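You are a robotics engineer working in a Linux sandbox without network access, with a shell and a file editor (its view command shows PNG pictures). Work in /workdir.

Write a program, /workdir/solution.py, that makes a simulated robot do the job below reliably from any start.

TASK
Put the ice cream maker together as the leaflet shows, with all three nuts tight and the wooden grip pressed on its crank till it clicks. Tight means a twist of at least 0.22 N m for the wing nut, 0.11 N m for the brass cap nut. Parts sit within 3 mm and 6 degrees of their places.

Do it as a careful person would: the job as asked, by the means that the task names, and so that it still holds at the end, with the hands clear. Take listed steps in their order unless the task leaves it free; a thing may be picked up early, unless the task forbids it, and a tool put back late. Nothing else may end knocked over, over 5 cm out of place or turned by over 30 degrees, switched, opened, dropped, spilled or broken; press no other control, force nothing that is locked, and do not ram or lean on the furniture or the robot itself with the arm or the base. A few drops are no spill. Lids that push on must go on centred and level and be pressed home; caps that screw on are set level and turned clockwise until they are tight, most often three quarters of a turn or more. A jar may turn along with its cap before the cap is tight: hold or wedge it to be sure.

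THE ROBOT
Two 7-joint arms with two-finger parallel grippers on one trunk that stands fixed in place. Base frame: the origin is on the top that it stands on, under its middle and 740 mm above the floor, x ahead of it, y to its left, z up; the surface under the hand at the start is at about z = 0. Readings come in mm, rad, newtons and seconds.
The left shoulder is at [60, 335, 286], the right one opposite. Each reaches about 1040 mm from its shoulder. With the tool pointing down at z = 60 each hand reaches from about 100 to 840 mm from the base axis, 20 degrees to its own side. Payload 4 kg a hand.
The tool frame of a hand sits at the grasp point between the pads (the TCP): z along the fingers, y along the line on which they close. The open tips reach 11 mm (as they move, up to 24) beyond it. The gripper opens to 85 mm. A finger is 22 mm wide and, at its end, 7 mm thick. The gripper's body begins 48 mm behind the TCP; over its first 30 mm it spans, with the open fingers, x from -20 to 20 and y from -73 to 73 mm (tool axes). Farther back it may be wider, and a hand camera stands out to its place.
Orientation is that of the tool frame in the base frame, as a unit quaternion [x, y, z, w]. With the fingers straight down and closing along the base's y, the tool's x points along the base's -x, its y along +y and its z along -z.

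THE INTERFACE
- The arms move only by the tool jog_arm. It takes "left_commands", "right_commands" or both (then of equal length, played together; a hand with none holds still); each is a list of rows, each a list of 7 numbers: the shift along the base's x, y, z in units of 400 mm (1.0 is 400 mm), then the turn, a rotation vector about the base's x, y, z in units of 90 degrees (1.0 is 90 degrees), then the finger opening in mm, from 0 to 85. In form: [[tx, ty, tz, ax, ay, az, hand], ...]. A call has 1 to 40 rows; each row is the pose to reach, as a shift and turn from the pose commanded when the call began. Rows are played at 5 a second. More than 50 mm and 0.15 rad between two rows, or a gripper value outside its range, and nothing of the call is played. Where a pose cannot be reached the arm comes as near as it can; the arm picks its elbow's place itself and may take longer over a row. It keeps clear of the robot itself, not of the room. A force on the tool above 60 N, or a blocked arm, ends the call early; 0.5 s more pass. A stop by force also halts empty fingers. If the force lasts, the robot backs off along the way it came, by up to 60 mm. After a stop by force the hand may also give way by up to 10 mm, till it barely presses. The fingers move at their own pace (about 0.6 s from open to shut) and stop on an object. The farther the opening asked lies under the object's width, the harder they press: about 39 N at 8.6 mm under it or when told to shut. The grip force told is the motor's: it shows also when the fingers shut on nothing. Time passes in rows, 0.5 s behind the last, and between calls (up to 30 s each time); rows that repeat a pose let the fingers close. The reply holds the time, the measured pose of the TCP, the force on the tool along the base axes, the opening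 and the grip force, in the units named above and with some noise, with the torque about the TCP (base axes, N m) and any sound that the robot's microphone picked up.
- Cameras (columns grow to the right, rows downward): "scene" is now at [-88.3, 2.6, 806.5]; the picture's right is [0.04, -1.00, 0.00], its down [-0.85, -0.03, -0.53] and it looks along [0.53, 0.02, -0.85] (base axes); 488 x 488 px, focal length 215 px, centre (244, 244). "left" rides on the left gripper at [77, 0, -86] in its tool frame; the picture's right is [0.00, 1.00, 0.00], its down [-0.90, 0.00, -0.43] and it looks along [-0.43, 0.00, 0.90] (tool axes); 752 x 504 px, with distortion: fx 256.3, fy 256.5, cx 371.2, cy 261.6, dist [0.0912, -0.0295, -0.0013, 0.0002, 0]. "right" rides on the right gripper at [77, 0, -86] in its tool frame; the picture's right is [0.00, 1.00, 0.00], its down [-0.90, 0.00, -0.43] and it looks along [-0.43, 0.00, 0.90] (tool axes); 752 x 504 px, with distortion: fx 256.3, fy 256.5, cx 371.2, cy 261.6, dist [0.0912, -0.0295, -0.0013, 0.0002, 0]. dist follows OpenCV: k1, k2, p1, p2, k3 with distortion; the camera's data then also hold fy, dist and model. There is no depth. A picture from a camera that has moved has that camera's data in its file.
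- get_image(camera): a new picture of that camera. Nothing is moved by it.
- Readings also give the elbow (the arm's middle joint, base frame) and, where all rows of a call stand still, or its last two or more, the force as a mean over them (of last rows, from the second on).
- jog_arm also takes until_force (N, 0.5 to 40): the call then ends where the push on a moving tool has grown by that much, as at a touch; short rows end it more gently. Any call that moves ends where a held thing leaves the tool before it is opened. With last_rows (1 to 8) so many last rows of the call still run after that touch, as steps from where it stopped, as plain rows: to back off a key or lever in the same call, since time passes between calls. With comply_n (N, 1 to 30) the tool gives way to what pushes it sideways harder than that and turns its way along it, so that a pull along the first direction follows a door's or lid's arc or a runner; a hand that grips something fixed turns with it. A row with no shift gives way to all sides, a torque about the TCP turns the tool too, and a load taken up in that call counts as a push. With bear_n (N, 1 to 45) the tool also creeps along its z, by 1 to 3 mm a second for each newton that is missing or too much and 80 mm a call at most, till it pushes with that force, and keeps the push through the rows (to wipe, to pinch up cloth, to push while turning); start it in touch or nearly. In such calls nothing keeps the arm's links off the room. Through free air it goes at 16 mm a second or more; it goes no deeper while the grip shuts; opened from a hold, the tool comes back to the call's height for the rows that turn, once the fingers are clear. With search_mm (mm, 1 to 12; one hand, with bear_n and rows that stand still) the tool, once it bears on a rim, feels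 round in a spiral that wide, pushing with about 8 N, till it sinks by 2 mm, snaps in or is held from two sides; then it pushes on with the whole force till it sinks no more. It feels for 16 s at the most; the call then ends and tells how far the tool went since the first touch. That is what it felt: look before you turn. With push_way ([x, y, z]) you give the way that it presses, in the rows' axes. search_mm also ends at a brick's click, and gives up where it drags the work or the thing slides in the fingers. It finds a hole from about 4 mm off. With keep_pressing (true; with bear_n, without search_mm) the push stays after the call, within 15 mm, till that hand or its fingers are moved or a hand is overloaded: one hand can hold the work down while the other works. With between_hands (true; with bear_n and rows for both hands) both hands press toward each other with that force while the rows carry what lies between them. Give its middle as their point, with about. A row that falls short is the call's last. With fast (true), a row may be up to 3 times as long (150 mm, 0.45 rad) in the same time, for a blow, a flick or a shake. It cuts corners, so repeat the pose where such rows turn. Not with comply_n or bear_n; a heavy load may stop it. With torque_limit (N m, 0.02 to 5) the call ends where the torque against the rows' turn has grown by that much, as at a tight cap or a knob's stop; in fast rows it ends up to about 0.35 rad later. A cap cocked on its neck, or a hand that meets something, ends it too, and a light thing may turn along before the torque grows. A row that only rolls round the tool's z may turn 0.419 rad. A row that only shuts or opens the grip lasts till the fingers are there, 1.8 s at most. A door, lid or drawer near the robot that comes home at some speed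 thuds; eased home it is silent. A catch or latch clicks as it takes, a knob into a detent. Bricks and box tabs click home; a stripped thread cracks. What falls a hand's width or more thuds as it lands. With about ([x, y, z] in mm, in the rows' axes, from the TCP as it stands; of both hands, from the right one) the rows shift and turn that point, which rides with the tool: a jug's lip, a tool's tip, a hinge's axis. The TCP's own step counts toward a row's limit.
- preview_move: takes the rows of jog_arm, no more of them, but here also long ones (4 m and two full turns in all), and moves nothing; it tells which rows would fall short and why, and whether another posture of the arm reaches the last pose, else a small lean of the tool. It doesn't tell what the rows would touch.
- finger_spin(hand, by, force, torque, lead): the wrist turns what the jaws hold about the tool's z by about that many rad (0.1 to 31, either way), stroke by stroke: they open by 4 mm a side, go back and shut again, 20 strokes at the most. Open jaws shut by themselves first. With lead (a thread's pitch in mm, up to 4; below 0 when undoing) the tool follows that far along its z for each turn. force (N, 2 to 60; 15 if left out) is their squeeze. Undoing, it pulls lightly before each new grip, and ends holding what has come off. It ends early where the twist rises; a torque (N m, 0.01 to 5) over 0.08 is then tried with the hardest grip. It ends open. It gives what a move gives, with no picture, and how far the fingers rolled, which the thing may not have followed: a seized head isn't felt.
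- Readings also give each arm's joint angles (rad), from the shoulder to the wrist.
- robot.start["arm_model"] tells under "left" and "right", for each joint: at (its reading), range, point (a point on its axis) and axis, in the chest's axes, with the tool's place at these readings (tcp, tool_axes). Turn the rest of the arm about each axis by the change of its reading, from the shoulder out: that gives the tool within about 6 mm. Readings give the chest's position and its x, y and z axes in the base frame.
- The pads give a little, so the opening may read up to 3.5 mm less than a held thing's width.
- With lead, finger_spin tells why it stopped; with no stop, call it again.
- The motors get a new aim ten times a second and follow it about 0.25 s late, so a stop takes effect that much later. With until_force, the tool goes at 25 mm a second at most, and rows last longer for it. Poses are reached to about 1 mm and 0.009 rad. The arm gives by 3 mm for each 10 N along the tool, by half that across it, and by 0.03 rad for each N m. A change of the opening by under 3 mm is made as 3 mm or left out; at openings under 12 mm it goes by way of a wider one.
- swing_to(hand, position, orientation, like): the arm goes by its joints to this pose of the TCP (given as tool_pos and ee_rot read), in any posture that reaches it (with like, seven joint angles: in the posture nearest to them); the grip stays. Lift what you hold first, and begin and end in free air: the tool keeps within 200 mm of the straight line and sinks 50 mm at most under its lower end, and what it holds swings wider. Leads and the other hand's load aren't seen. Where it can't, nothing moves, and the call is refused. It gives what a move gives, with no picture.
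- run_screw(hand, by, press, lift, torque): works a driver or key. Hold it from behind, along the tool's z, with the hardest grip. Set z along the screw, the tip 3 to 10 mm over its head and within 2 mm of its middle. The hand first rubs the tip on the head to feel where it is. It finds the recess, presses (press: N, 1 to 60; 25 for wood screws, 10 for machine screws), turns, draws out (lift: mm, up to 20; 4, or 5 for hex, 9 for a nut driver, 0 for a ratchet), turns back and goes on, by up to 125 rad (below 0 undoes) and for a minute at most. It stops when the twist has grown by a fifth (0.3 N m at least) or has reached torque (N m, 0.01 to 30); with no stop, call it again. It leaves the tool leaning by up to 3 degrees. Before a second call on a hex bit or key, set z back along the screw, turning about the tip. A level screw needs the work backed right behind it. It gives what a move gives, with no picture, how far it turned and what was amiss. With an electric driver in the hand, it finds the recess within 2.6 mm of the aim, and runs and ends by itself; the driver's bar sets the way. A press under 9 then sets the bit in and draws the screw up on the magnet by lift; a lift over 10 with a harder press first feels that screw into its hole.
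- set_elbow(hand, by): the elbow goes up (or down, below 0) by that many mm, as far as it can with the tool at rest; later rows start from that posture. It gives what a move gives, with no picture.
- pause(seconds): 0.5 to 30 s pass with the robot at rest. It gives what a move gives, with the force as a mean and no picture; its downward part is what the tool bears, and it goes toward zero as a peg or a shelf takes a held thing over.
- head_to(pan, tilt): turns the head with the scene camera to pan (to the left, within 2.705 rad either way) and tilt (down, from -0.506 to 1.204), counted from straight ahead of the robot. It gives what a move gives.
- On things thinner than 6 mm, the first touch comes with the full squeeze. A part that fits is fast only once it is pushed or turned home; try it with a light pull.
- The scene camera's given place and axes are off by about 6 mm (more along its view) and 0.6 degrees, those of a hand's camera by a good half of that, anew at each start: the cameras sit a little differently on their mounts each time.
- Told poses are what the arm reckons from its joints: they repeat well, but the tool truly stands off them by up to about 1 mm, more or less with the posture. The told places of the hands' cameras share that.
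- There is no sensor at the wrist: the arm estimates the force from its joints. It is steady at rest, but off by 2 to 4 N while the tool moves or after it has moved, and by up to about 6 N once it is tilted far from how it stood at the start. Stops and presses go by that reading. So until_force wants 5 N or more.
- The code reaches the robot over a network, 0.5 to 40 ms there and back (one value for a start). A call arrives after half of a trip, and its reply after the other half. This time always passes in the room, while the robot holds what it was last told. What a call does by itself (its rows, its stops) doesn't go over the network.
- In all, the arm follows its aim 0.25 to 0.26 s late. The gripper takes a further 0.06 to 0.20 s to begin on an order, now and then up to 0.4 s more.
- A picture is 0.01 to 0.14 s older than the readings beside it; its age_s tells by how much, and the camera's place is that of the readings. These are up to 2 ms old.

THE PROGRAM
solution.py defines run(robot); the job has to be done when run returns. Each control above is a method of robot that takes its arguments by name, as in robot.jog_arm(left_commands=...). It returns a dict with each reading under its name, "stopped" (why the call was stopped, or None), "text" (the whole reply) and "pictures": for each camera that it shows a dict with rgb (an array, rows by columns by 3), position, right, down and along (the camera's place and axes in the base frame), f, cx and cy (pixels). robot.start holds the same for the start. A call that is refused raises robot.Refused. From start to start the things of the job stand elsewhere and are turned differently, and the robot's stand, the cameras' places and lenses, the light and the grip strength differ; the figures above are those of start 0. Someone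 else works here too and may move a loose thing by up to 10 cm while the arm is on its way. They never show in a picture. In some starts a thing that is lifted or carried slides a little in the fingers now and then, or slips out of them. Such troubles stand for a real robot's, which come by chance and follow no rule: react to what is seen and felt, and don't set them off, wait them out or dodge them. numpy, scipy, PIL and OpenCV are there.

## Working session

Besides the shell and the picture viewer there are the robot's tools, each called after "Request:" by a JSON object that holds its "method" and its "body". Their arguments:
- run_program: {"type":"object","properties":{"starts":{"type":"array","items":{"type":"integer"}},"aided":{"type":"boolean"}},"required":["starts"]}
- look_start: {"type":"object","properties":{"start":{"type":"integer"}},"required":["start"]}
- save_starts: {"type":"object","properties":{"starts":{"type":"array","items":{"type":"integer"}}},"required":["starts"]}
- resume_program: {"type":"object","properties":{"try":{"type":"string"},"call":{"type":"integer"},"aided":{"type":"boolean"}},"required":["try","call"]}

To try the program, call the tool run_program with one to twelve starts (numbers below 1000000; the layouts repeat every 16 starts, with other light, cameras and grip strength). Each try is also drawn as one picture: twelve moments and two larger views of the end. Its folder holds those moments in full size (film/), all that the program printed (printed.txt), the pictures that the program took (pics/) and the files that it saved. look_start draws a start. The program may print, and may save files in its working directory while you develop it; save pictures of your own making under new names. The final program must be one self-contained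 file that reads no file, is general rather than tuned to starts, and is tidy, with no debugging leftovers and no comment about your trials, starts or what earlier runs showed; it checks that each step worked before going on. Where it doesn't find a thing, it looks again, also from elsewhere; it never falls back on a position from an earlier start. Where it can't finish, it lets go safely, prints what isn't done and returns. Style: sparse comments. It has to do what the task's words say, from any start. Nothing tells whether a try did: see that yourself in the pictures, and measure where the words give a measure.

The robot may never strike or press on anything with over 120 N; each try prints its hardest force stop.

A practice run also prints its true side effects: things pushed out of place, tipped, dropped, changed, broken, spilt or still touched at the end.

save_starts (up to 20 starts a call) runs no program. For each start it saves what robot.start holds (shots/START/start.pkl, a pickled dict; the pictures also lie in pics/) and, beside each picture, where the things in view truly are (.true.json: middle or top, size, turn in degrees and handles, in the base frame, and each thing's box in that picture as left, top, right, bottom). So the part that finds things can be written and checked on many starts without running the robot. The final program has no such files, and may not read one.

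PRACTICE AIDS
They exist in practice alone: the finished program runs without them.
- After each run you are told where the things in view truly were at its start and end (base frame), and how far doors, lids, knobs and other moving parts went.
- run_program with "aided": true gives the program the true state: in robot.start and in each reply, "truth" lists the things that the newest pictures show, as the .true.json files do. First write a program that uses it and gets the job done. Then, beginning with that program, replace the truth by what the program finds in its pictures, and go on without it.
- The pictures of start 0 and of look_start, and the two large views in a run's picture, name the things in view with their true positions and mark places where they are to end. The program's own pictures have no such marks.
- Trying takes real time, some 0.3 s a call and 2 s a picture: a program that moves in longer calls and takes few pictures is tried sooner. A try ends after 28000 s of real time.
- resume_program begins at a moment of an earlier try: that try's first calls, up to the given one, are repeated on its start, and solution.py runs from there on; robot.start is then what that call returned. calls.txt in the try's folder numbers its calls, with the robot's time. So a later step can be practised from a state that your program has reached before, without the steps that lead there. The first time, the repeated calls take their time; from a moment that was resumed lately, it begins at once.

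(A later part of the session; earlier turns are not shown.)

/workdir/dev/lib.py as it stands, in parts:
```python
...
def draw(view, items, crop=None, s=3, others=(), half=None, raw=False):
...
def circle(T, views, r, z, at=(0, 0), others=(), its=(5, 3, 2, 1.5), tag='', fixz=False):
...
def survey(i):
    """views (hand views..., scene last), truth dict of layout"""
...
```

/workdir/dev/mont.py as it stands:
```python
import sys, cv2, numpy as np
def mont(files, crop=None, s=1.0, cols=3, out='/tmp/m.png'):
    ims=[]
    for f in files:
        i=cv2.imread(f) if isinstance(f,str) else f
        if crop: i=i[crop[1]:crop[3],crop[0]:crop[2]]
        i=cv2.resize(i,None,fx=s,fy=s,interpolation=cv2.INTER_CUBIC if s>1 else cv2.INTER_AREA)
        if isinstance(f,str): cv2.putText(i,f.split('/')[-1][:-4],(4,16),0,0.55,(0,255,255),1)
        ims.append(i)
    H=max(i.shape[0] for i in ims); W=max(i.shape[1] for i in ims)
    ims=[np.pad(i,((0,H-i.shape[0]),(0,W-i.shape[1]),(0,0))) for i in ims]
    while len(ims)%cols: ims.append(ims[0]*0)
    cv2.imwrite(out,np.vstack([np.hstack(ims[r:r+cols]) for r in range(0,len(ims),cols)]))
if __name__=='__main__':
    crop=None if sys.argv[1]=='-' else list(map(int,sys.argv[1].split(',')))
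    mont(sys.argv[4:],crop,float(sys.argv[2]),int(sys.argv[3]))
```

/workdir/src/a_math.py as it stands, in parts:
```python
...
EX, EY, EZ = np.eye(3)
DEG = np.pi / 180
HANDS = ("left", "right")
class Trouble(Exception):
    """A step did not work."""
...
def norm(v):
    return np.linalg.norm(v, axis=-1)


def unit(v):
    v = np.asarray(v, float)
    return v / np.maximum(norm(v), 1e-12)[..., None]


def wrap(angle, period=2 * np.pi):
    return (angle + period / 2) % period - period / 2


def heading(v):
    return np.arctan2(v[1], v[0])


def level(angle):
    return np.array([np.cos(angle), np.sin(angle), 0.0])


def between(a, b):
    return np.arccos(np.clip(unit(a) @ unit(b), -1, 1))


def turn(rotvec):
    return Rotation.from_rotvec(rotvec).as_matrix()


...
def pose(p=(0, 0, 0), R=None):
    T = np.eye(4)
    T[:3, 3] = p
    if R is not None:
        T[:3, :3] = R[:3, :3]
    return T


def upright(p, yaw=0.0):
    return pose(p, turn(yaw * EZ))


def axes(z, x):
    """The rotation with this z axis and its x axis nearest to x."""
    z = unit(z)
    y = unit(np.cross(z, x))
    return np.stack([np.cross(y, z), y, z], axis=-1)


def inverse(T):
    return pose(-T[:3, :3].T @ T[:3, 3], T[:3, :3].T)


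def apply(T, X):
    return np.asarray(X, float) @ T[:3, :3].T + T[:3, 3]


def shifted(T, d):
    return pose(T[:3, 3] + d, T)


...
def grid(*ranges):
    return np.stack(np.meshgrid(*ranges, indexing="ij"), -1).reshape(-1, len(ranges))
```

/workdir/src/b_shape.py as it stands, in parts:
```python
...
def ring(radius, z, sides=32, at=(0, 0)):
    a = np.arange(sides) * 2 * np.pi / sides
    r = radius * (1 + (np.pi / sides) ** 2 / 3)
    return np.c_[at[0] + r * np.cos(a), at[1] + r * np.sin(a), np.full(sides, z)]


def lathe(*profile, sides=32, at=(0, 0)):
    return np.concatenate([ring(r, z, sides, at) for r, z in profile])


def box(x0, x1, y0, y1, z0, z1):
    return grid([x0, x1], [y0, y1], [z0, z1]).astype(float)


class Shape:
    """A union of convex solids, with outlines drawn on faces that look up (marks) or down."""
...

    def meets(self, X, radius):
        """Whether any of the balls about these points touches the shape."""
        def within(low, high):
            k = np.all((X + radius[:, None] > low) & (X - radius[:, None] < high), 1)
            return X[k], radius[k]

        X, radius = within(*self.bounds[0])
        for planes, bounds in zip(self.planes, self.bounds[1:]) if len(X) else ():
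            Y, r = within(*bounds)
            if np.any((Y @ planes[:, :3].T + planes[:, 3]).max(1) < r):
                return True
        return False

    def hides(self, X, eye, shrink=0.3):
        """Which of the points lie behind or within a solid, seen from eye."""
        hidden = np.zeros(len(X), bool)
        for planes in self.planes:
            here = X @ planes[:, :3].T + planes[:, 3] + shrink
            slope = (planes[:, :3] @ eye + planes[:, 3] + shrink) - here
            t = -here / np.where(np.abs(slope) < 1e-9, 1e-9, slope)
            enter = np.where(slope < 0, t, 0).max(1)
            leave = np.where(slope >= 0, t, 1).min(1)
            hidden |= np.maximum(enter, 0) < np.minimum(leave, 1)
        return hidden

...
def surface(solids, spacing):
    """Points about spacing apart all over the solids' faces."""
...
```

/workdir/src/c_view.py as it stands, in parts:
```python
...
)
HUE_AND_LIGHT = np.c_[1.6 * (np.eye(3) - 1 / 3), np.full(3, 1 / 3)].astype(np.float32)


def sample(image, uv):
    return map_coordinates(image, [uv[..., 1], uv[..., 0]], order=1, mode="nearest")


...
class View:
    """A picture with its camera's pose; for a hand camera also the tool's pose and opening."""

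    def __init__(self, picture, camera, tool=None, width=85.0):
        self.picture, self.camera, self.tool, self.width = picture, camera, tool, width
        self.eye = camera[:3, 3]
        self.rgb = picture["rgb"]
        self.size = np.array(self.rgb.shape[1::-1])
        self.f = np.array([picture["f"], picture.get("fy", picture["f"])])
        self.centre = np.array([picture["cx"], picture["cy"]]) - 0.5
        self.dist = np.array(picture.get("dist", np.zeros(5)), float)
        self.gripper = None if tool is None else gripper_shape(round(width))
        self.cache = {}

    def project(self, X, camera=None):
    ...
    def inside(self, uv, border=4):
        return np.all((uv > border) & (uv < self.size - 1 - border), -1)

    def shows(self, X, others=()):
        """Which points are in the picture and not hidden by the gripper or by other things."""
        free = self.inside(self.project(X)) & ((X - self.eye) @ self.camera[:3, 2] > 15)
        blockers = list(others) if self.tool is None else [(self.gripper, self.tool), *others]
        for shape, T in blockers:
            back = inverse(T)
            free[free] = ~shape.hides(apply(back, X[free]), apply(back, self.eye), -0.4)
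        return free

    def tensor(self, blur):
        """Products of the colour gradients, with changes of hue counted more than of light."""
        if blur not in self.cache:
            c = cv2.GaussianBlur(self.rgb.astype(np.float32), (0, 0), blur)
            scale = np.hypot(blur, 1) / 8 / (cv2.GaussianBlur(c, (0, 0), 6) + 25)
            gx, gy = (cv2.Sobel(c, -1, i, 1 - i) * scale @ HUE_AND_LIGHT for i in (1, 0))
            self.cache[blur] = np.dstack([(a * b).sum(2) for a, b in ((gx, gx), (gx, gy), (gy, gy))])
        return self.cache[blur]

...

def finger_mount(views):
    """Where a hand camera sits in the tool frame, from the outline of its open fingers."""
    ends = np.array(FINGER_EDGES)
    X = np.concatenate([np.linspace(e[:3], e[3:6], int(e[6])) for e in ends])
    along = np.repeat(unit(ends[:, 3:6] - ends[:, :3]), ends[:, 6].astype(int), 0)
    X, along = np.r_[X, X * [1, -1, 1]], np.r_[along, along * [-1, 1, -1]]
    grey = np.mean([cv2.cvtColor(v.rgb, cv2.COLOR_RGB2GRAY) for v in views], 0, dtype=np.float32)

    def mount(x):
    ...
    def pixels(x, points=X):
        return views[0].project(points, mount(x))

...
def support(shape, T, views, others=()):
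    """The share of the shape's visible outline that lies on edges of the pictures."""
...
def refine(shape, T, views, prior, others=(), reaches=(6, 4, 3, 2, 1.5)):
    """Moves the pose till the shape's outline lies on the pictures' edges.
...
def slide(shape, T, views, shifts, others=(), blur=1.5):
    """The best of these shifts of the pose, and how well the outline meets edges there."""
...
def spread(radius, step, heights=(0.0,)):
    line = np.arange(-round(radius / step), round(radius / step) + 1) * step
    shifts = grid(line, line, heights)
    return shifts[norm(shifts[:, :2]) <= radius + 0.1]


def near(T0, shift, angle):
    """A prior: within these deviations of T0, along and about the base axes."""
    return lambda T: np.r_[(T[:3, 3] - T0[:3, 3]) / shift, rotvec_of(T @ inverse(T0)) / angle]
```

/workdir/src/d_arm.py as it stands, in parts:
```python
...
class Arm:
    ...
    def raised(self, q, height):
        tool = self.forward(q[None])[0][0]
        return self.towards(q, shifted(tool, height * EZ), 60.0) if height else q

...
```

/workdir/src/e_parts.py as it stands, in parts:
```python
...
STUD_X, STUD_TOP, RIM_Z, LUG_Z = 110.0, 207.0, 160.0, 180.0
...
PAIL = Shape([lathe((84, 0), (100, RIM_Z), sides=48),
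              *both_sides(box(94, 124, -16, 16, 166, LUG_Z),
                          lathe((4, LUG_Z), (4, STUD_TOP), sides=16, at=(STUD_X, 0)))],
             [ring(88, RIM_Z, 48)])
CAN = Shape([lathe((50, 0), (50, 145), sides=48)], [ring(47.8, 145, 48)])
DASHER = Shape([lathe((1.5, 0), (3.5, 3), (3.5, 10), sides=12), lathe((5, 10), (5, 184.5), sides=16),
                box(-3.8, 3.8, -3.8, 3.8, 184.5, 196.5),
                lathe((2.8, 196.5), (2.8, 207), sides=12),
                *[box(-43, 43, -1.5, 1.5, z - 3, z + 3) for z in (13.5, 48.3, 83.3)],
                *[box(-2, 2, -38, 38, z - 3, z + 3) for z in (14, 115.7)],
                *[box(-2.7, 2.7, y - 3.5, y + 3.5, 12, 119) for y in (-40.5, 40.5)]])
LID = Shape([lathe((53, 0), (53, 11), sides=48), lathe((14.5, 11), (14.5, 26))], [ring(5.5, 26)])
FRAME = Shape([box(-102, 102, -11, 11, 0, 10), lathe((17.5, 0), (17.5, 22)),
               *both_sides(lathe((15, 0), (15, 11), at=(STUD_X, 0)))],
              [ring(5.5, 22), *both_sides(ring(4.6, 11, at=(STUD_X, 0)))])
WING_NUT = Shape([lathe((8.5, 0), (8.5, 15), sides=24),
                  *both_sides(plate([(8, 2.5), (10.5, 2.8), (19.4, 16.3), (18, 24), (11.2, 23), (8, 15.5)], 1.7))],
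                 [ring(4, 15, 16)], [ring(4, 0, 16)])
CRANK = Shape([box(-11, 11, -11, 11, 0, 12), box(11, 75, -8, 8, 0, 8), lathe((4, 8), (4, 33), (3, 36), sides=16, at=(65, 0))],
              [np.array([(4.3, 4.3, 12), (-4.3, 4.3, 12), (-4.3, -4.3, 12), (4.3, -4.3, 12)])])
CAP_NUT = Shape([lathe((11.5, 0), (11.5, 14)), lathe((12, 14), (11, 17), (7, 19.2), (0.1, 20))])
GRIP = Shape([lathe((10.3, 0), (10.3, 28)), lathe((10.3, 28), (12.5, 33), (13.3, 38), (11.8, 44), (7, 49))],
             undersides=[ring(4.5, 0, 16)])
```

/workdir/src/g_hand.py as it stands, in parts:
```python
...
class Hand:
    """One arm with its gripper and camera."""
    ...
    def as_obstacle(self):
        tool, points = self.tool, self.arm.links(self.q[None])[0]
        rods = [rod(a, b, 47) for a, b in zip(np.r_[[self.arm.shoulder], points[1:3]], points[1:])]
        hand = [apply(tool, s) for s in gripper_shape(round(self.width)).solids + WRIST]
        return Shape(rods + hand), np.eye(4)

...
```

View /tmp/m.png

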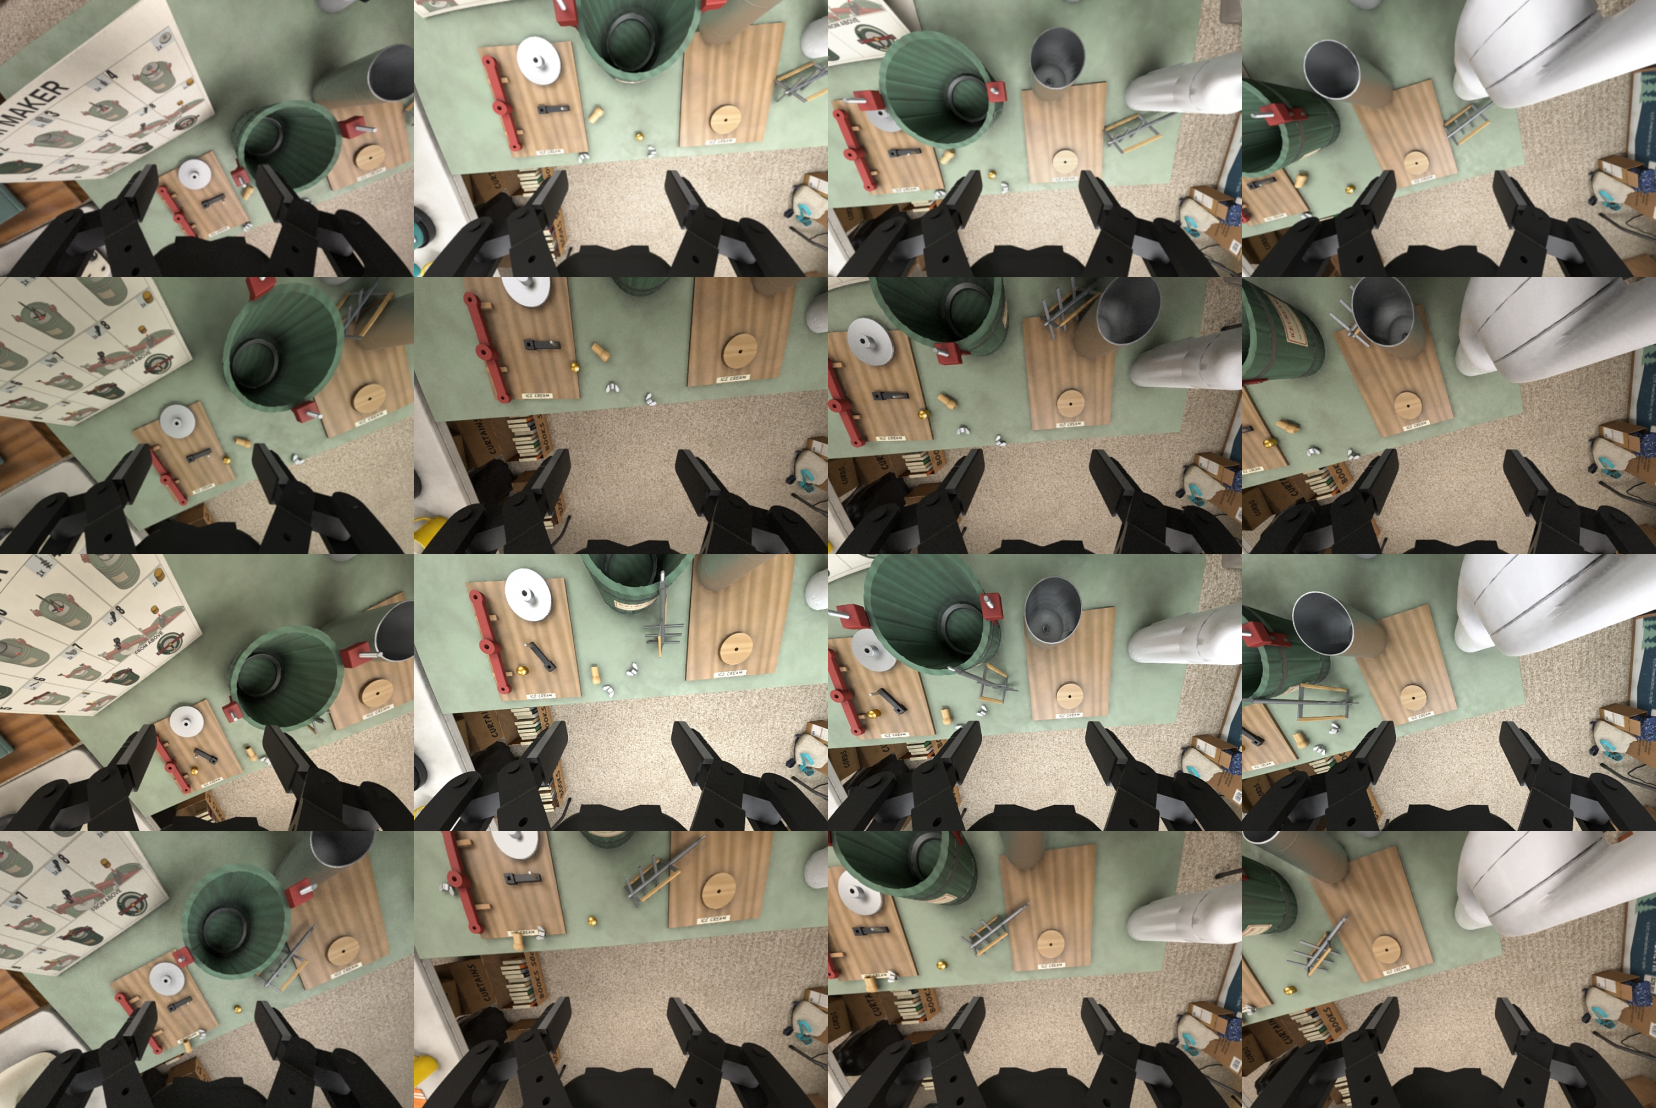

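```bash
cd /workdir && cat > /tmp/t.py <<'EOF'
exec(open('/workdir/dev/lib.py').read())
S={i:survey(i) for i in range(16,32)}
pickle.dump({i:([(v.picture,v.camera,v.tool) for v in vs],tr) for i,(vs,tr) in S.items()},open('/tmp/surveys.pkl','wb'))
stats={}
for i,(views,tr) in S.items():
    line=[]
    for v in views:
        c=cv2.GaussianBlur(v.rgb.astype(np.float32),(0,0),1.0)+4
        f=np.dstack([np.log(c[...,0]/c[...,1]),np.log(c[...,2]/c[...,1]),np.log(c[...,1])])
        X=grid(np.arange(50,800,10),np.arange(-450,450,10),[0.]); X=X[v.shows(X)]; uv=v.project(X).astype(int); t=f[uv[:,1],uv[:,0]]
        g=t[(t[:,0]<-0.03)&(t[:,1]<-0.08)]; g=g[g[:,2]>np.percentile(g[:,2],85)-0.35]; ref=np.median(g,0); line.append('%.2f %.2f %3d'%(ref[0],ref[1],np.exp(ref[2])))
        if v.tool is None: continue
        pail=[(PAIL,upright([*tr['ice cream pail'][0]['centre'][:2],0],tr['ice cream pail'][0]['yaw']*DEG))]
        def add(name,X):
            X=np.reshape(X,(-1,3)).astype(float); X=X[v.shows(X,pail if 'pail' not in name else ())&(norm(X-v.eye)<650)]
            uv=np.round(v.project(X)).astype(int); stats.setdefault(name,[]).extend(f[uv[:,1],uv[:,0]]-ref)
        stats.setdefault('table',[]).extend(g[::20]-ref)
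        for n,L in tr.items():
            for t in L:
                p=np.array(t['centre']); T=upright(p,t['yaw']*DEG)
                if 'board' in n: add('board',apply(T,[[-90,0,0],[90,-90,0],[-80,-100,0]]))
                elif 'pail' in n: add('pail rim',apply(T,[[0,94,56],[0,-94,56]])); add('pail in',apply(T,[[0,0,0]]))
                elif 'can lid' in n: add(n,apply(T,[[30,0,-2],[-30,0,-2]]))
                elif 'cream can' in n: add(n,p+[0,0,60])
                elif 'crank arm' in n: add(n,p+[0,0,-11])
                elif 'frame' in n: add(n,apply(T,[[30,0,-2],[-30,0,-2]]))
                elif 'leaflet' in n: add(n,p+grid([-40,0,40],[-40,0,40],[0]))
                else: add(n,p)
    print(i,' | '.join(line))
for n,a in stats.items(): print('%-24s'%n,len(a),*np.percentile(a,[10,50,90],axis=0).T)
EOF
python3 /tmp/t.py
```

```text
16 -0.08 -0.16 148 | -0.08 -0.17 152 | -0.08 -0.16 157 | -0.08 -0.16 160 | -0.08 -0.15 164 | -0.08 -0.15 156 | -0.05 -0.19 147
17 -0.08 -0.19 170 | -0.08 -0.19 175 | -0.08 -0.18 186 | -0.08 -0.18 186 | -0.07 -0.18 159 | -0.07 -0.18 175 | -0.04 -0.20 168
18 -0.06 -0.13 184 | -0.06 -0.13 209 | -0.06 -0.13 190 | -0.07 -0.13 168 | -0.04 -0.13 184 | -0.05 -0.14 155 | -0.04 -0.10 174
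19 -0.14 -0.11 166 | -0.14 -0.11 180 | -0.14 -0.10 176 | -0.14 -0.10 176 | -0.05 -0.16 172 | -0.05 -0.15 170 | -0.05 -0.14 171
20 -0.04 -0.16 168 | -0.05 -0.17 144 | -0.04 -0.16 153 | -0.04 -0.16 159 | -0.07 -0.17 166 | -0.06 -0.17 156 | -0.04 -0.17 144
21 -0.07 -0.13 152 | -0.07 -0.13 157 | -0.07 -0.13 156 | -0.07 -0.13 147 | -0.05 -0.14 161 | -0.06 -0.15 157 | -0.04 -0.15 139
22 -0.09 -0.12 147 | -0.09 -0.12 147 | -0.09 -0.12 142 | -0.10 -0.12 132 | -0.06 -0.12 151 | -0.07 -0.14 138 | -0.06 -0.14 131
23 -0.07 -0.13 200 | -0.08 -0.13 200 | -0.08 -0.12 192 | -0.08 -0.12 185 | -0.04 -0.18 162 | -0.04 -0.18 159 | -0.10 -0.15 186
24 -0.09 -0.14 164 | -0.09 -0.14 168 | -0.09 -0.14 177 | -0.09 -0.14 152 | -0.13 -0.21 126 | -0.13 -0.21 136 | -0.04 -0.19 141
25 -0.05 -0.19 191 | -0.05 -0.19 189 | -0.05 -0.18 199 | -0.05 -0.19 175 | -0.07 -0.18 176 | -0.07 -0.18 159 | -0.07 -0.19 184
26 -0.04 -0.16 185 | -0.04 -0.16 164 | -0.04 -0.16 175 | -0.04 -0.15 173 | -0.06 -0.13 172 | -0.06 -0.14 161 | -0.05 -0.14 161
27 -0.04 -0.13 132 | -0.04 -0.13 140 | -0.04 -0.13 139 | -0.04 -0.14 133 | -0.08 -0.19 163 | -0.08 -0.20 148 | -0.08 -0.15 137
28 -0.09 -0.13 179 | -0.09 -0.13 178 | -0.09 -0.13 172 | -0.09 -0.13 174 | -0.06 -0.17 177 | -0.06 -0.19 143 | -0.04 -0.22 138
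29 -0.13 -0.24  86 | -0.13 -0.24 110 | -0.13 -0.23  93 | -0.10 -0.25  91 | -0.04 -0.20 174 | -0.04 -0.21 170 | -0.04 -0.19 149
30 -0.04 -0.21 178 | -0.03 -0.21 181 | -0.04 -0.23 139 | -0.03 -0.22 170 | -0.05 -0.20 165 | -0.05 -0.21 146 | -0.09 -0.18 154
31 -0.07 -0.17 168 | -0.07 -0.17 159 | -0.07 -0.16 164 | -0.07 -0.16 165 | -0.04 -0.16 167 | -0.04 -0.17 155 | -0.07 -0.16 166
table                    5445 [-0.02 -0.    0.01] [-0.02  0.    0.02] [-0.19 -0.    0.13]
pail rim                 121 [-0.18 -0.16 -0.14] [-0.06 -0.04 -0.02] [-0.38 -0.22 -0.03]
pail in                  75 [-0.19 -0.13  0.04] [-0.1  -0.03  0.1 ] [-1.58 -1.04 -0.6 ]
cream can                54 [0.03 0.04 0.06] [0.13 0.14 0.18] [-1.25 -0.96 -0.52]
dasher                   63 [0.05 0.06 0.08] [0.1  0.14 0.18] [-0.55 -0.08  0.21]
can lid                  119 [0.05 0.06 0.08] [0.12 0.14 0.18] [0.08 0.29 0.5 ]
cross frame              98 [0.72 0.77 0.84] [0.07 0.09 0.11] [-0.84 -0.72 -0.51]
crank arm                75 [0.06 0.08 0.09] [0.13 0.15 0.17] [-0.82 -0.65 -0.43]
wing nut                 121 [0.03 0.06 0.1 ] [0.1  0.13 0.16] [-0.37  0.1   0.33]
brass cap nut            70 [0.14 0.21 0.29] [-0.57 -0.39 -0.21] [-0.04  0.1   0.48]
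crank grip               62 [0.13 0.22 0.28] [-0.25 -0.18 -0.1 ] [-0.07  0.15  0.37]
ice cream maker leaflet  286 [0.05 0.1  0.2 ] [0.01 0.06 0.09] [-0.31  0.19  0.4 ]
board                    337 [0.19 0.23 0.73] [-0.12 -0.05  0.01] [-1.19 -0.08  0.14]
```

```bash
cd /workdir && cat >> dev/lib.py <<'EOF'
_S = {}
def sv(i):
    if not _S: _S.update(pickle.load(open('/tmp/surveys.pkl', 'rb')))
    return [View(p, c, t) for p, c, t in _S[i][0]], _S[i][1]
def ortho(v, T, z, hx, hy, s=2):
    X = apply(T, grid(np.arange(-hx, hx, 1 / s), np.arange(-hy, hy, 1 / s), [z])); uv = v.project(X).astype(np.float32).reshape(int(2 * hx * s), -1, 2)
    im = cv2.remap(v.rgb[..., ::-1].copy(), uv, None, cv2.INTER_CUBIC)
    for x in range(-hx, hx, 20):
        for y in range(-hy, hy, 20): cv2.circle(im, (int((y + hy) * s), int((x + hx) * s)), 3 if x * y == 0 else 1, (255, 0, 0), -1)
    return im
EOF
cat > /tmp/t.py <<'EOF'
exec(open('/workdir/dev/lib.py').read())
ims=[]
for i,k,side in ((22,2,1),(19,1,-1)):
    views,tr=sv(i)
    t=[t for t in tr['ice cream parts board'] if t['centre'][1]*side>0][0]; print(t)
    ims.append(ortho(views[k],upright([*t['centre'][:2],0],t['yaw']*DEG),18.5,140,180))
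    t=tr['ice cream maker leaflet'][0]; print(t)
    T=upright([*t['centre'][:2],0],t['yaw']*DEG)
    L=Shape([np.array([(x,y,z) for x in (-210,210) for y,z in ((-96,0),(96,0),(0,265))],float)])
    ims.append(draw(views[-1],[(L,T)],crop=[250,130,488,330],s=2.8))
    ims.append(draw(views[5],[(L,T)],s=.8))
mont(ims,s=.75,cols=3)
EOF
python3 /tmp/t.py
```

```text
{'name': 'ice cream parts board', 'centre': [292.0, 257.0, 9.0], 'size': [240.0, 300.0, 19.0], 'yaw': 133.0, 'tilt': 0, 'foot_top_z': [0.0, 19.0], 'box': [147, 235, 230, 314]}
{'name': 'ice cream maker leaflet', 'centre': [453.0, -393.0, 133.0], 'size': [420.0, 193.0, 265.0], 'yaw': 134.0, 'tilt': 0, 'foot_top_z': [0.0, 265.0], 'box': [282, 184, 386, 282]}
{'name': 'ice cream parts board', 'centre': [555.0, -237.0, 9.0], 'size': [240.0, 300.0, 18.0], 'yaw': 135.0, 'tilt': 0, 'foot_top_z': [0.0, 18.0], 'box': [256, 156, 349, 223]}
{'name': 'ice cream maker leaflet', 'centre': [345.0, -507.0, 133.0], 'size': [420.0, 193.0, 265.0], 'yaw': 137.0, 'tilt': 0, 'foot_top_z': [0.0, 265.0], 'box': [326, 159, 473, 282]}
```

View /tmp/m.png

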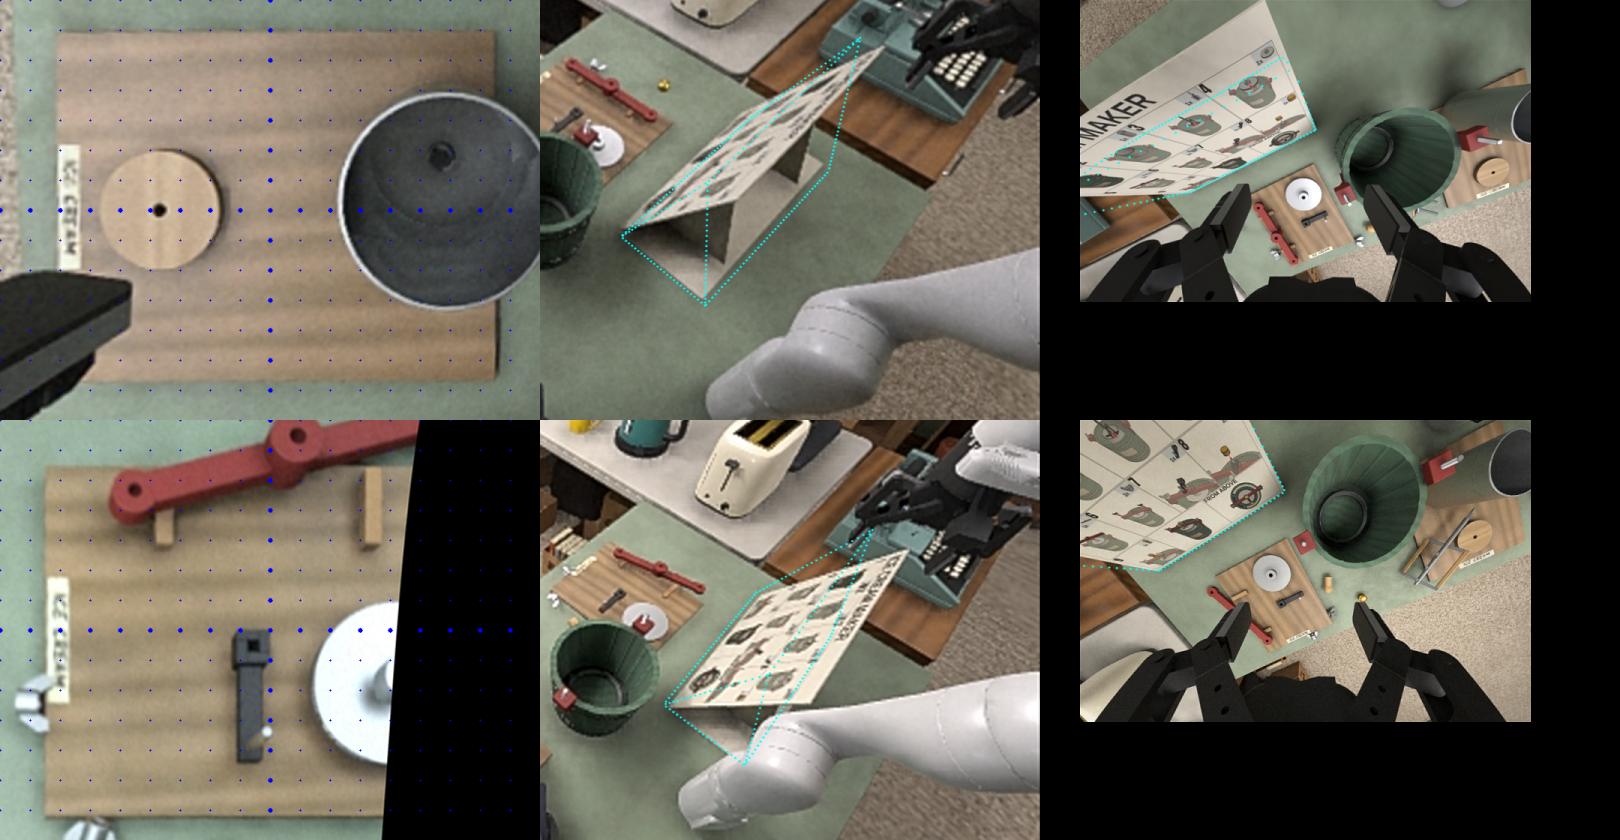

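```bash
cd /workdir && python3 - <<'EOF'
p='src/c_view.py'; s=open(p).read()
s=s.replace('''    def __init__(self, picture, camera, tool=None, width=85.0):
        self.picture, self.camera, self.tool, self.width = picture, camera, tool, width
''','''    def __init__(self, picture, camera, tool=None, width=85.0, robot=(), tint=USUAL_TINT):
        self.picture, self.camera, self.tool, self.robot, self.tint = picture, camera, tool, robot, tint
''')
s=s.replace('''HUE_AND_LIGHT =''','''USUAL_TINT = np.array([-0.07, -0.16])
HUE_AND_LIGHT =''')
s=s.replace('''    def shows(self, X, others=()):
        """Which points are in the picture and not hidden by the gripper or by other things."""
        free = self.inside(self.project(X)) & ((X - self.eye) @ self.camera[:3, 2] > 15)
''','''    def cover(self, things):
        """For each pixel, about how far away the nearest of these things is."""
        depth = np.full(self.rgb.shape[:2], np.inf, np.float32)
        patches = []
        for shape, T in things:
            for skin in shape.skins:
                X = apply(T, skin)
                X = X[(X - self.eye) @ self.camera[:3, 2] > 0.3 * norm(X - self.eye)]
                if len(X) > 3:
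                    patches.append((norm(X - self.eye).min(), cv2.convexHull(self.project(X).astype(np.int32))))
        for distance, hull in sorted(patches, key=lambda patch: -patch[0]):
            cv2.fillConvexPoly(depth, hull, float(distance))
        return cv2.erode(depth, np.ones((5, 5)))

    @functools.cached_property
    def robot_cover(self):
        return self.cover(self.robot)

    def before(self, X, depth):
        """Which points are in the picture and nearer than depth, and their pixels."""
        uv = self.project(X)
        free = self.inside(uv) & ((X - self.eye) @ self.camera[:3, 2] > 15)
        u, v = np.round(uv[free]).astype(int).T
        free[free] = norm(X[free] - self.eye) < depth[v, u]
        return free, uv

    def shows(self, X, others=()):
        """Which points are in the picture and not hidden by the robot or by other things."""
        free = self.before(X, self.robot_cover)[0]
''')
s=s.replace('''            back = inverse(T)
            free[free] = ~shape.hides(apply(back, X[free]), apply(back, self.eye), -0.4)
''','''            into = inverse(T)
            free[free] = ~shape.hides(apply(into, X[free]), apply(into, self.eye), -0.4)
''')
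s=s.replace('''    def tensor(self, blur):''','''    @functools.cached_property
    def tones(self):
        """Logarithms of red over green, blue over green, and green."""
        c = np.log(cv2.GaussianBlur(self.rgb.astype(np.float32), (0, 0), 0.8) + 4)
        return np.dstack([c[..., 0] - c[..., 1], c[..., 2] - c[..., 1], c[..., 1]])

    def colour(self, name):
        """How well each pixel fits one of COLOURS."""
        if name not in self.cache:
            some = self.tones[::4, ::4]
            table = some[(norm(some[..., :2] - self.tint) < 0.03) & (some[..., 2] > 4.2), 2]
            light = np.median(table) if len(table) > 500 else 5.1
            tones = self.tones - np.float32([*self.tint, light])
            low, high = np.float32(COLOURS[name]).T
            beyond = np.maximum(np.maximum(low - tones, tones - high), 0) / np.float32([0.035, 0.035, 0.2])
            self.cache[name] = np.exp(-0.5 * np.sum(beyond ** 2, 2))
        return self.cache[name]

    def tensor(self, blur):''')
s=s.replace('''def sample(image''','''# Ranges of View.tones, counted from those of the table.
COLOURS = {
    "table": ((-0.02, 0.02), (-0.02, 0.02), (-0.6, 0.4)),
    "pail": ((-0.25, -0.11), (-0.12, 0.04), (-2.0, 0.1)),
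    "red": ((0.55, 1.5), (-0.1, 0.2), (-1.8, 0.0)),
    "steel": ((0.03, 0.11), (0.12, 0.25), (-1.2, 0.8)),
    "bright": ((0.03, 0.09), (0.12, 0.25), (-0.2, 0.8)),
    "dark": ((0.0, 0.12), (0.11, 0.25), (-2.0, -0.5)),
    "brass": ((0.1, 0.5), (-2.0, -0.33), (-1.0, 0.8)),
    "beech": ((0.16, 0.34), (-0.3, -0.16), (-0.4, 0.6)),
    "board": ((0.19, 0.3), (-0.18, 0.0), (-0.6, 0.4)),
    "paper": ((0.06, 0.12), (0.03, 0.09), (-0.1, 0.7)),
}


def sample(image''')
s=s.replace('''def finger_mount(views):''','''def table_tint(views):
    """The table's hue as one camera shows it."""
    X = grid(np.arange(100.0, 600, 8), np.arange(-300.0, 300, 8), [0])
    hues = np.concatenate([v.tones[tuple(v.project(X[v.shows(X)]).astype(int).T[::-1])][:, :2] for v in views])
    tints = USUAL_TINT + grid(*[np.arange(-0.12, 0.121, 0.008)] * 2)
    votes = np.array([np.exp(-(norm(hues[::3] - tint) / 0.02) ** 2).sum() for tint in tints])
    return tints[((votes + 1) * np.exp(-(norm(tints - USUAL_TINT) / 0.1) ** 2)).argmax()]


def finger_mount(views):''')
s=s.replace("prior=None","prior")
open(p,'w').write(s)

p='src/b_shape.py'; s=open(p).read()
s=s.replace('''    def meets(self''','''    @functools.cached_property
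    def skins(self):
        return [np.r_[solid, surface([solid], 40)] for solid in self.solids]

    def meets(self''')
s=s.replace('''        hidden = np.zeros(len(X), bool)
        for planes in self.planes:
''','''        hidden = np.zeros(len(X), bool)
        sight = unit(X - eye)
        for planes, (low, high) in zip(self.planes, self.bounds[1:]):
            to_middle = (low + high) / 2 - eye
            if not np.any(to_middle @ to_middle - (sight @ to_middle) ** 2 < norm(high - low) ** 2 / 4):
                continue
''')
open(p,'w').write(s)

p='src/e_parts.py'; s=open(p).read()
s=s.rstrip('\n')+'''
SLAB = box(-120, 120, -150, 150, 0, 8)
CAN_BOARD = Shape([SLAB, lathe((40, 8), (40, 19), at=(0, -74))])
FRAME_BOARD = Shape([SLAB, box(-109, -56, -76, -64, 8, 18), box(-109, -56, 64, 76, 8, 18)])
LEAFLET = Shape([grid([-210], [0], [0]) * k + corner for k in (1,) for corner in ()] or
                [np.array([(x, y, z) for x in (-210, 210) for y, z in ((-96, 0), (96, 0), (92, 265))], float)])
'''
s=s.replace('''LEAFLET = Shape([grid([-210], [0], [0]) * k + corner for k in (1,) for corner in ()] or
                [np''','LEAFLET = Shape([np')
s+='''
# The robot's column and the posts of its arms.
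STAND = Shape([lathe((48, 0), (48, 130), sides=16), lathe((45, 130), (60, 900), sides=16, at=(-10, 0)),
               *[lathe((48, 0), (48, 200), (62, 260), (62, 340), sides=16, at=(60, y)) for y in (-330, 330)]])


def leaning(tilt, side=90):
    """The upward direction in a thing that leans by tilt degrees, with that side of it raised."""
    return level(side * DEG) * np.sin(tilt * DEG) + EZ * np.cos(tilt * DEG)


class Kind:
    """A sort of thing.

    paint: points within it by colour. rests: its upward directions when it lies about, the
    usual ones first. folds: how many turns about its axis look alike, 0 for a round thing.
    """

    def __init__(self, name, shape, paint, rests=([EZ],), folds=0, floor=4.0):
        self.name, self.shape, self.rests, self.folds, self.floor = name, shape, rests, folds, floor
        self.paint = {colour: np.reshape(points, (-1, 3)).astype(float) for colour, points in paint.items()}
        self.radius = norm(shape.points - shape.middle).max()

    @functools.cached_property
    def skin(self):
        return surface(self.shape.solids, np.clip(self.radius / 8, 4, 10))

    def balls_at(self, T, radius=1.0):
        return np.c_[apply(T, self.skin), np.full(len(self.skin), radius)]

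    def resting(self, upward, yaw, floor):
        """The pose in which it lies on that level with its middle over the origin."""
        R = turn(yaw * EZ) @ axes(upward, EX if abs(upward[0]) < 0.9 else EY).T
        middle = R @ self.shape.middle
        return pose([-middle[0], -middle[1], floor - (self.shape.points @ R[2]).min()], R)

    def yaws(self, upward, step):
        folds = self.folds if upward[2] ** 2 > 0.9999 else 1
        return np.linspace(0, 2 * np.pi / folds, round(2 * np.pi / folds / step), False) if folds else [0.0]


def on_axis(*heights):
    return np.outer(heights, EZ)


pail_kind = Kind("pail", PAIL, {"pail": np.r_[ring(94, RIM_Z, 12), ring(60, 130, 4)],
                                "red": grid([-118, -104, 104, 118], [-9, 9], [176])}, folds=2, floor=0)
leaflet_kind = Kind("leaflet", LEAFLET, {"paper": [(x, -96 + 0.71 * z, z) for x, z in grid(
    np.arange(-200, 201, 50), [10, 70, 130, 190, 255])]}, folds=1, floor=0)
board_paint = {"board": grid(np.arange(-112, 113, 56), np.arange(-140, 141, 56), [8])}
can_board_kind = Kind("board with a disc", CAN_BOARD, {**board_paint, "beech": ring(25, 19, 8, (0, -74))},
                      folds=1, floor=0)
frame_board_kind = Kind("board with rests", FRAME_BOARD, board_paint, folds=1, floor=0)
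can_kind = Kind("can", CAN, {"steel": np.r_[ring(43, 145, 12), ring(22, 145, 4)]},
                ([EZ, leaning(8)], [leaning(90)]))
dasher_kind = Kind("dasher", DASHER, {
    "steel": np.r_[on_axis(*range(10, 200, 20)), grid([-36, 36], [0], [13.5, 48.3, 83.3])],
    "beech": grid([0], [-41, 41], [25, 50, 75, 105])},
    ([leaning(90, 45), leaning(90, 135)], [leaning(tilt, side) for tilt in (80, 102) for side in (45, 135)],
     [leaning(tilt, side) for tilt in (15, 30, 45, 62) for side in (0, 45, 90, 135)]), folds=2)
lid_kind = Kind("lid", LID, {"bright": np.r_[ring(46, 10, 12), ring(28, 10, 6)]},
                ([EZ], [leaning(8), leaning(160), -EZ]))
frame_kind = Kind("frame", FRAME, {"red": np.r_[grid([-119, -90, -60, -30, 30, 60, 90, 119], [-5, 5], [8]),
                                                ring(12, 20, 4)]},
                  ([EZ, leaning(6, 0)], [leaning(90), leaning(174, 0)]), folds=2, floor=12)
crank_kind = Kind("crank", CRANK, {"dark": np.r_[grid([-8, 8], [-8, 8], [10]), grid([20, 35, 50, 71], [-4, 4], [6])]},
                  ([EZ], [leaning(90, 90), leaning(90, -90), leaning(160, 0)]), folds=1, floor=8)
cap_kind = Kind("cap nut", CAP_NUT, {"brass": np.r_[ring(7, 10, 6), on_axis(14)]}, ([EZ], [leaning(90), -EZ]))
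grip_kind = Kind("grip", GRIP, {"beech": np.r_[ring(6, 5, 3), ring(6, 20, 3), ring(8, 38, 4), on_axis(44)]},
                 ([leaning(85), leaning(72), leaning(99), EZ],))
wing_kind = Kind("wing nut", WING_NUT, {"steel": [(-15, 0, 18), (15, 0, 18), (-10, 0, 10), (10, 0, 10),
                                                  (0, 0, 4), (0, 0, 11)]},
                 ([leaning(90), leaning(127), EZ], [-EZ]), folds=2)
'''
open(p,'w').write(s)
EOF
cat > src/f_find.py <<'EOF'


# ---------------------------------------------------------------- finding things

class Scan:
    """What several views show of a patch of the table, on level planes."""

    def __init__(self, views, low, high, step, known=(), table=None):
        self.views, self.step, self.known = views, step, known
        self.axes = [np.arange(low[i], high[i], step) for i in (0, 1)]
        self.places = grid(*self.axes, [0.0])
        self.size = (len(self.axes[0]), len(self.axes[1]))
        self.covers = [np.minimum(v.robot_cover, v.cover([*known, *([(v.gripper, v.tool)] if v.gripper else [])]))
                       for v in views]
        self.allowed = np.ones(self.size, bool)
        if table is not None:
            self.allowed = (depth_within(table, self.places) > -25).reshape(self.size)
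        self.layers = {}

    def layer(self, colour, z):
        """The share of the views in which each place at this height has the colour."""
        z = round(z / self.step / 1.5) * self.step * 1.5
        if (colour, z) not in self.layers:
            X, total, weight = self.places + z * EZ, 0, 0.3
            for view, cover in zip(self.views, self.covers):
                free, uv = view.before(X, cover)
                w = (free * (600 / norm(X - view.eye)) ** 2).reshape(self.size)
                uv = uv.astype(np.float32).reshape(*self.size, 2)
                total, weight = total + w * cv2.remap(view.colour(colour), uv, None, cv2.INTER_LINEAR), weight + w
            self.layers[colour, z] = np.float32((total + 0.1) / weight)
        return self.layers[colour, z]

    def matches(self, kind, T, count=3):
        """The places at which the kind's colours fit best when it is turned like T."""
        score, n = np.zeros(self.size, np.float32), 0
        for colour, points in kind.paint.items():
            for x, y, z in apply(T, points):
                shift = np.float32([[1, 0, -round(y / self.step)], [0, 1, -round(x / self.step)]])
                score += cv2.warpAffine(self.layer(colour, z), shift, self.size[::-1], flags=cv2.INTER_NEAREST)
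                n += 1
        score *= self.allowed / n
        for _ in range(count):
            i, j = np.unravel_index(score.argmax(), self.size)
            yield score[i, j], shifted(T, [self.axes[0][i], self.axes[1][j], 0])
            cv2.circle(score, (int(j), int(i)), int(20 / self.step) + 2, 0, -1)


def depth_within(polygon, X):
    """How far the points lie within a convex polygon, given by the equations of its sides."""
    return -(X[..., :2] @ polygon[:, :2].T + polygon[:, 2]).max(-1)


def find_table(views):
    scan = Scan(views, (-300, -900), (1100, 800), 10)
    green = cv2.morphologyEx(np.uint8(scan.layer("table", 0) > 0.6), cv2.MORPH_OPEN, np.ones((3, 3)))
    _, labels, stats, _ = cv2.connectedComponentsWithStats(cv2.dilate(green, np.ones((9, 9))))
    if len(stats) < 2:
        raise Trouble("the table is not to be seen")
    top = (labels == 1 + stats[1:, cv2.CC_STAT_AREA].argmax()) & (green > 0)
    corners = cv2.boxPoints(cv2.minAreaRect(np.float32(scan.places[top.ravel(), :2])))
    return ConvexHull(corners).equations


def colour_fit(kind, T, views, others=()):
    """The share of the kind's painted points that have their colours in the pictures."""
    values = [0.0]
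    for view in views:
        for colour, points in kind.paint.items():
            X = apply(T, points)
            values += list(sample(view.colour(colour), view.project(X[view.shows(X, others)])))
    return float(np.sum(values) / (len(values) - 0.5))


def likeness(kind, T, views, others=()):
    """From 0 to 1: how well the pictures show such a thing at this pose."""
    return support(kind.shape, T, views, others) * np.sqrt(colour_fit(kind, T, views, others))


def best_views(kind, T, views, others=(), count=3):
    X = apply(T, kind.skin[::len(kind.skin) // 20])
    worth = np.array([v.shows(X, others).mean() / norm(X.mean(0) - v.eye) for v in views])
    return [views[k] for k in np.argsort(-worth)[:count] if worth[k] > 0.35 * worth.max()]


def lying_near(kind, T):
    """A prior for a thing that rests about at this pose."""
    if kind.floor == 0:
        return near(T, np.array([30, 30, 0.3]), np.array([0.002, 0.002, 0.3]))
    return near(T, np.array([15, 15, 5.0]), np.array([0.12, 0.12, 0.3]))


def search(kind, scan, others=(), enough=0.5):
    """The pose at which the scan shows such a thing best, with its likeness."""
    best = (0.0, None)
    turn_step = np.clip(14 / kind.radius, 6 * DEG, 24 * DEG)
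    for rests in kind.rests:
        guesses = [found for upward in rests for yaw in kind.yaws(upward, turn_step)
                   for found in scan.matches(kind, kind.resting(upward, yaw, kind.floor))]
        guesses.sort(key=lambda guess: -guess[0])
        slid = []
        for score, T in guesses[:90 if kind.radius < 60 else 16]:
            views = best_views(kind, T, scan.views, others)
            if score > max(0.2, 0.65 * guesses[0][0]) and views:
                edges, T = slide(kind.shape, T, views, spread(2 * scan.step, scan.step / 2), others)
                slid.append((edges * np.sqrt(score), T, views))
        for _, T, views in sorted(slid, key=lambda item: -item[0])[:6]:
            T = refine(kind.shape, T, views, lying_near(kind, T), others)
            best = max(best, (likeness(kind, T, views, others), T), key=lambda item: item[0])
        if best[0] > enough:
            break
    return best
EOF
cat > /tmp/t.py <<'EOF'
exec(open('/workdir/dev/lib.py').read())
NAMES={'pail':'ice cream pail','leaflet':'ice cream maker leaflet','board with a disc':'ice cream parts board','board with rests':'ice cream parts board','can':'cream can','dasher':'dasher','lid':'can lid','frame':'cross frame','crank':'crank arm','cap nut':'brass cap nut','grip':'crank grip','wing nut':'wing nut'}
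def prepared(i):
    f = glob.glob(f'/workdir/runs/01[12]_start{i}/survey.pkl')[0]; z = pickle.load(open(f, 'rb')); st = z['start']
    class C: pass
    c=C(); c.reply=st; c.hands=[Hand(c,h) for h in HANDS]
    views,tr=sv(i); order=[st]+[r for s,p,r in z['pics'] if s=='left']+[st]+[r for s,p,r in z['pics'] if s=='right']+[z['pics'][-1][2]]
    for v,r,h in zip(views,order,[0,0,0,0,1,1,2]):
        c.reply=r
        if h==2: c.reply={**r,'left_joint angles':c.hands[0].home,'left_tool_pos':[300,470,420]}
        v.robot=[(STAND,np.eye(4))]+[x.as_obstacle() if k!=h else (Shape(x.as_obstacle()[0].solids[:2]),np.eye(4)) for k,x in enumerate(c.hands)]
    for g in (views[:4],views[4:6],views[6:]):
        t=table_tint(g)
        for v in g: v.tint=t
    return views,tr
def whole(i,verbose=True):
    views,tr=prepared(i); t0=time.time()
    table=find_table(views); known=[]; found=[]; out=[]
    for kind in (pail_kind,leaflet_kind,can_kind,lid_kind,frame_kind,can_board_kind,frame_board_kind,crank_kind,dasher_kind,cap_kind,grip_kind,wing_kind,wing_kind):
        t=time.time(); big=kind.radius>120 and kind.floor==0
        scan=Scan(views if big else views[:-1],(-50,-750),(950,600),8 if big else 4,known,table)
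        s,T=search(kind,scan,known)
        if T is None: out.append(f'{kind.name}:NONE'); continue
        found.append((kind.shape,T))
        known.append((kind.shape if 'board' not in kind.name else Shape(kind.shape.solids[1:]),T))
        c=apply(T,kind.shape.middle); u=min(tr[NAMES[kind.name]],key=lambda u:norm(c-u['centre']))
        e=norm(c-u['centre']); et=between(T[:3,2],EZ)/DEG-u['tilt']
        ey=wrap(heading(T[:,0])-u['yaw']*DEG,2*np.pi/kind.folds)/DEG if kind.folds and kind is not dasher_kind else 0
        bad=e>5 or abs(et)>8 or abs(ey)>8
        out.append(f"{kind.name[:4]} {s:.2f}"+(f" !!({e:.0f}mm,t{et:.0f},y{ey:.0f})" if bad else f"/{e:.0f}"))
        if verbose: out[-1]+=f'[{time.time()-t:.1f}s]'
    print(i,'%.0fs'%(time.time()-t0),' '.join(out),flush=True)
    return views,found,table
if __name__=='__main__':
  for i in map(int,sys.argv[1:]):
    views,found,table=whole(i,len(sys.argv)<4)
    if len(sys.argv)<4: mont([draw(v,found,s=1) for v in (views[1],views[2],views[5],views[6])],cols=2)
EOF
cp /tmp/t.py dev/tsurvey.py; python3 dev/tsurvey.py 16
```

```text
16 10s pail 0.87/1[1.0s] leaf 0.67/2[0.6s] can 0.90/1[0.7s] lid 0.92/3[0.3s] fram 0.92/2[0.9s] boar 0.85/1[0.8s] boar 0.87/3[0.6s] cran 0.83/2[0.7s] dash 0.74/1[1.0s] cap  0.79/1[0.3s] grip 0.79/1[1.3s] wing 0.81/4[1.1s] wing 0.70/5[1.0s]
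```

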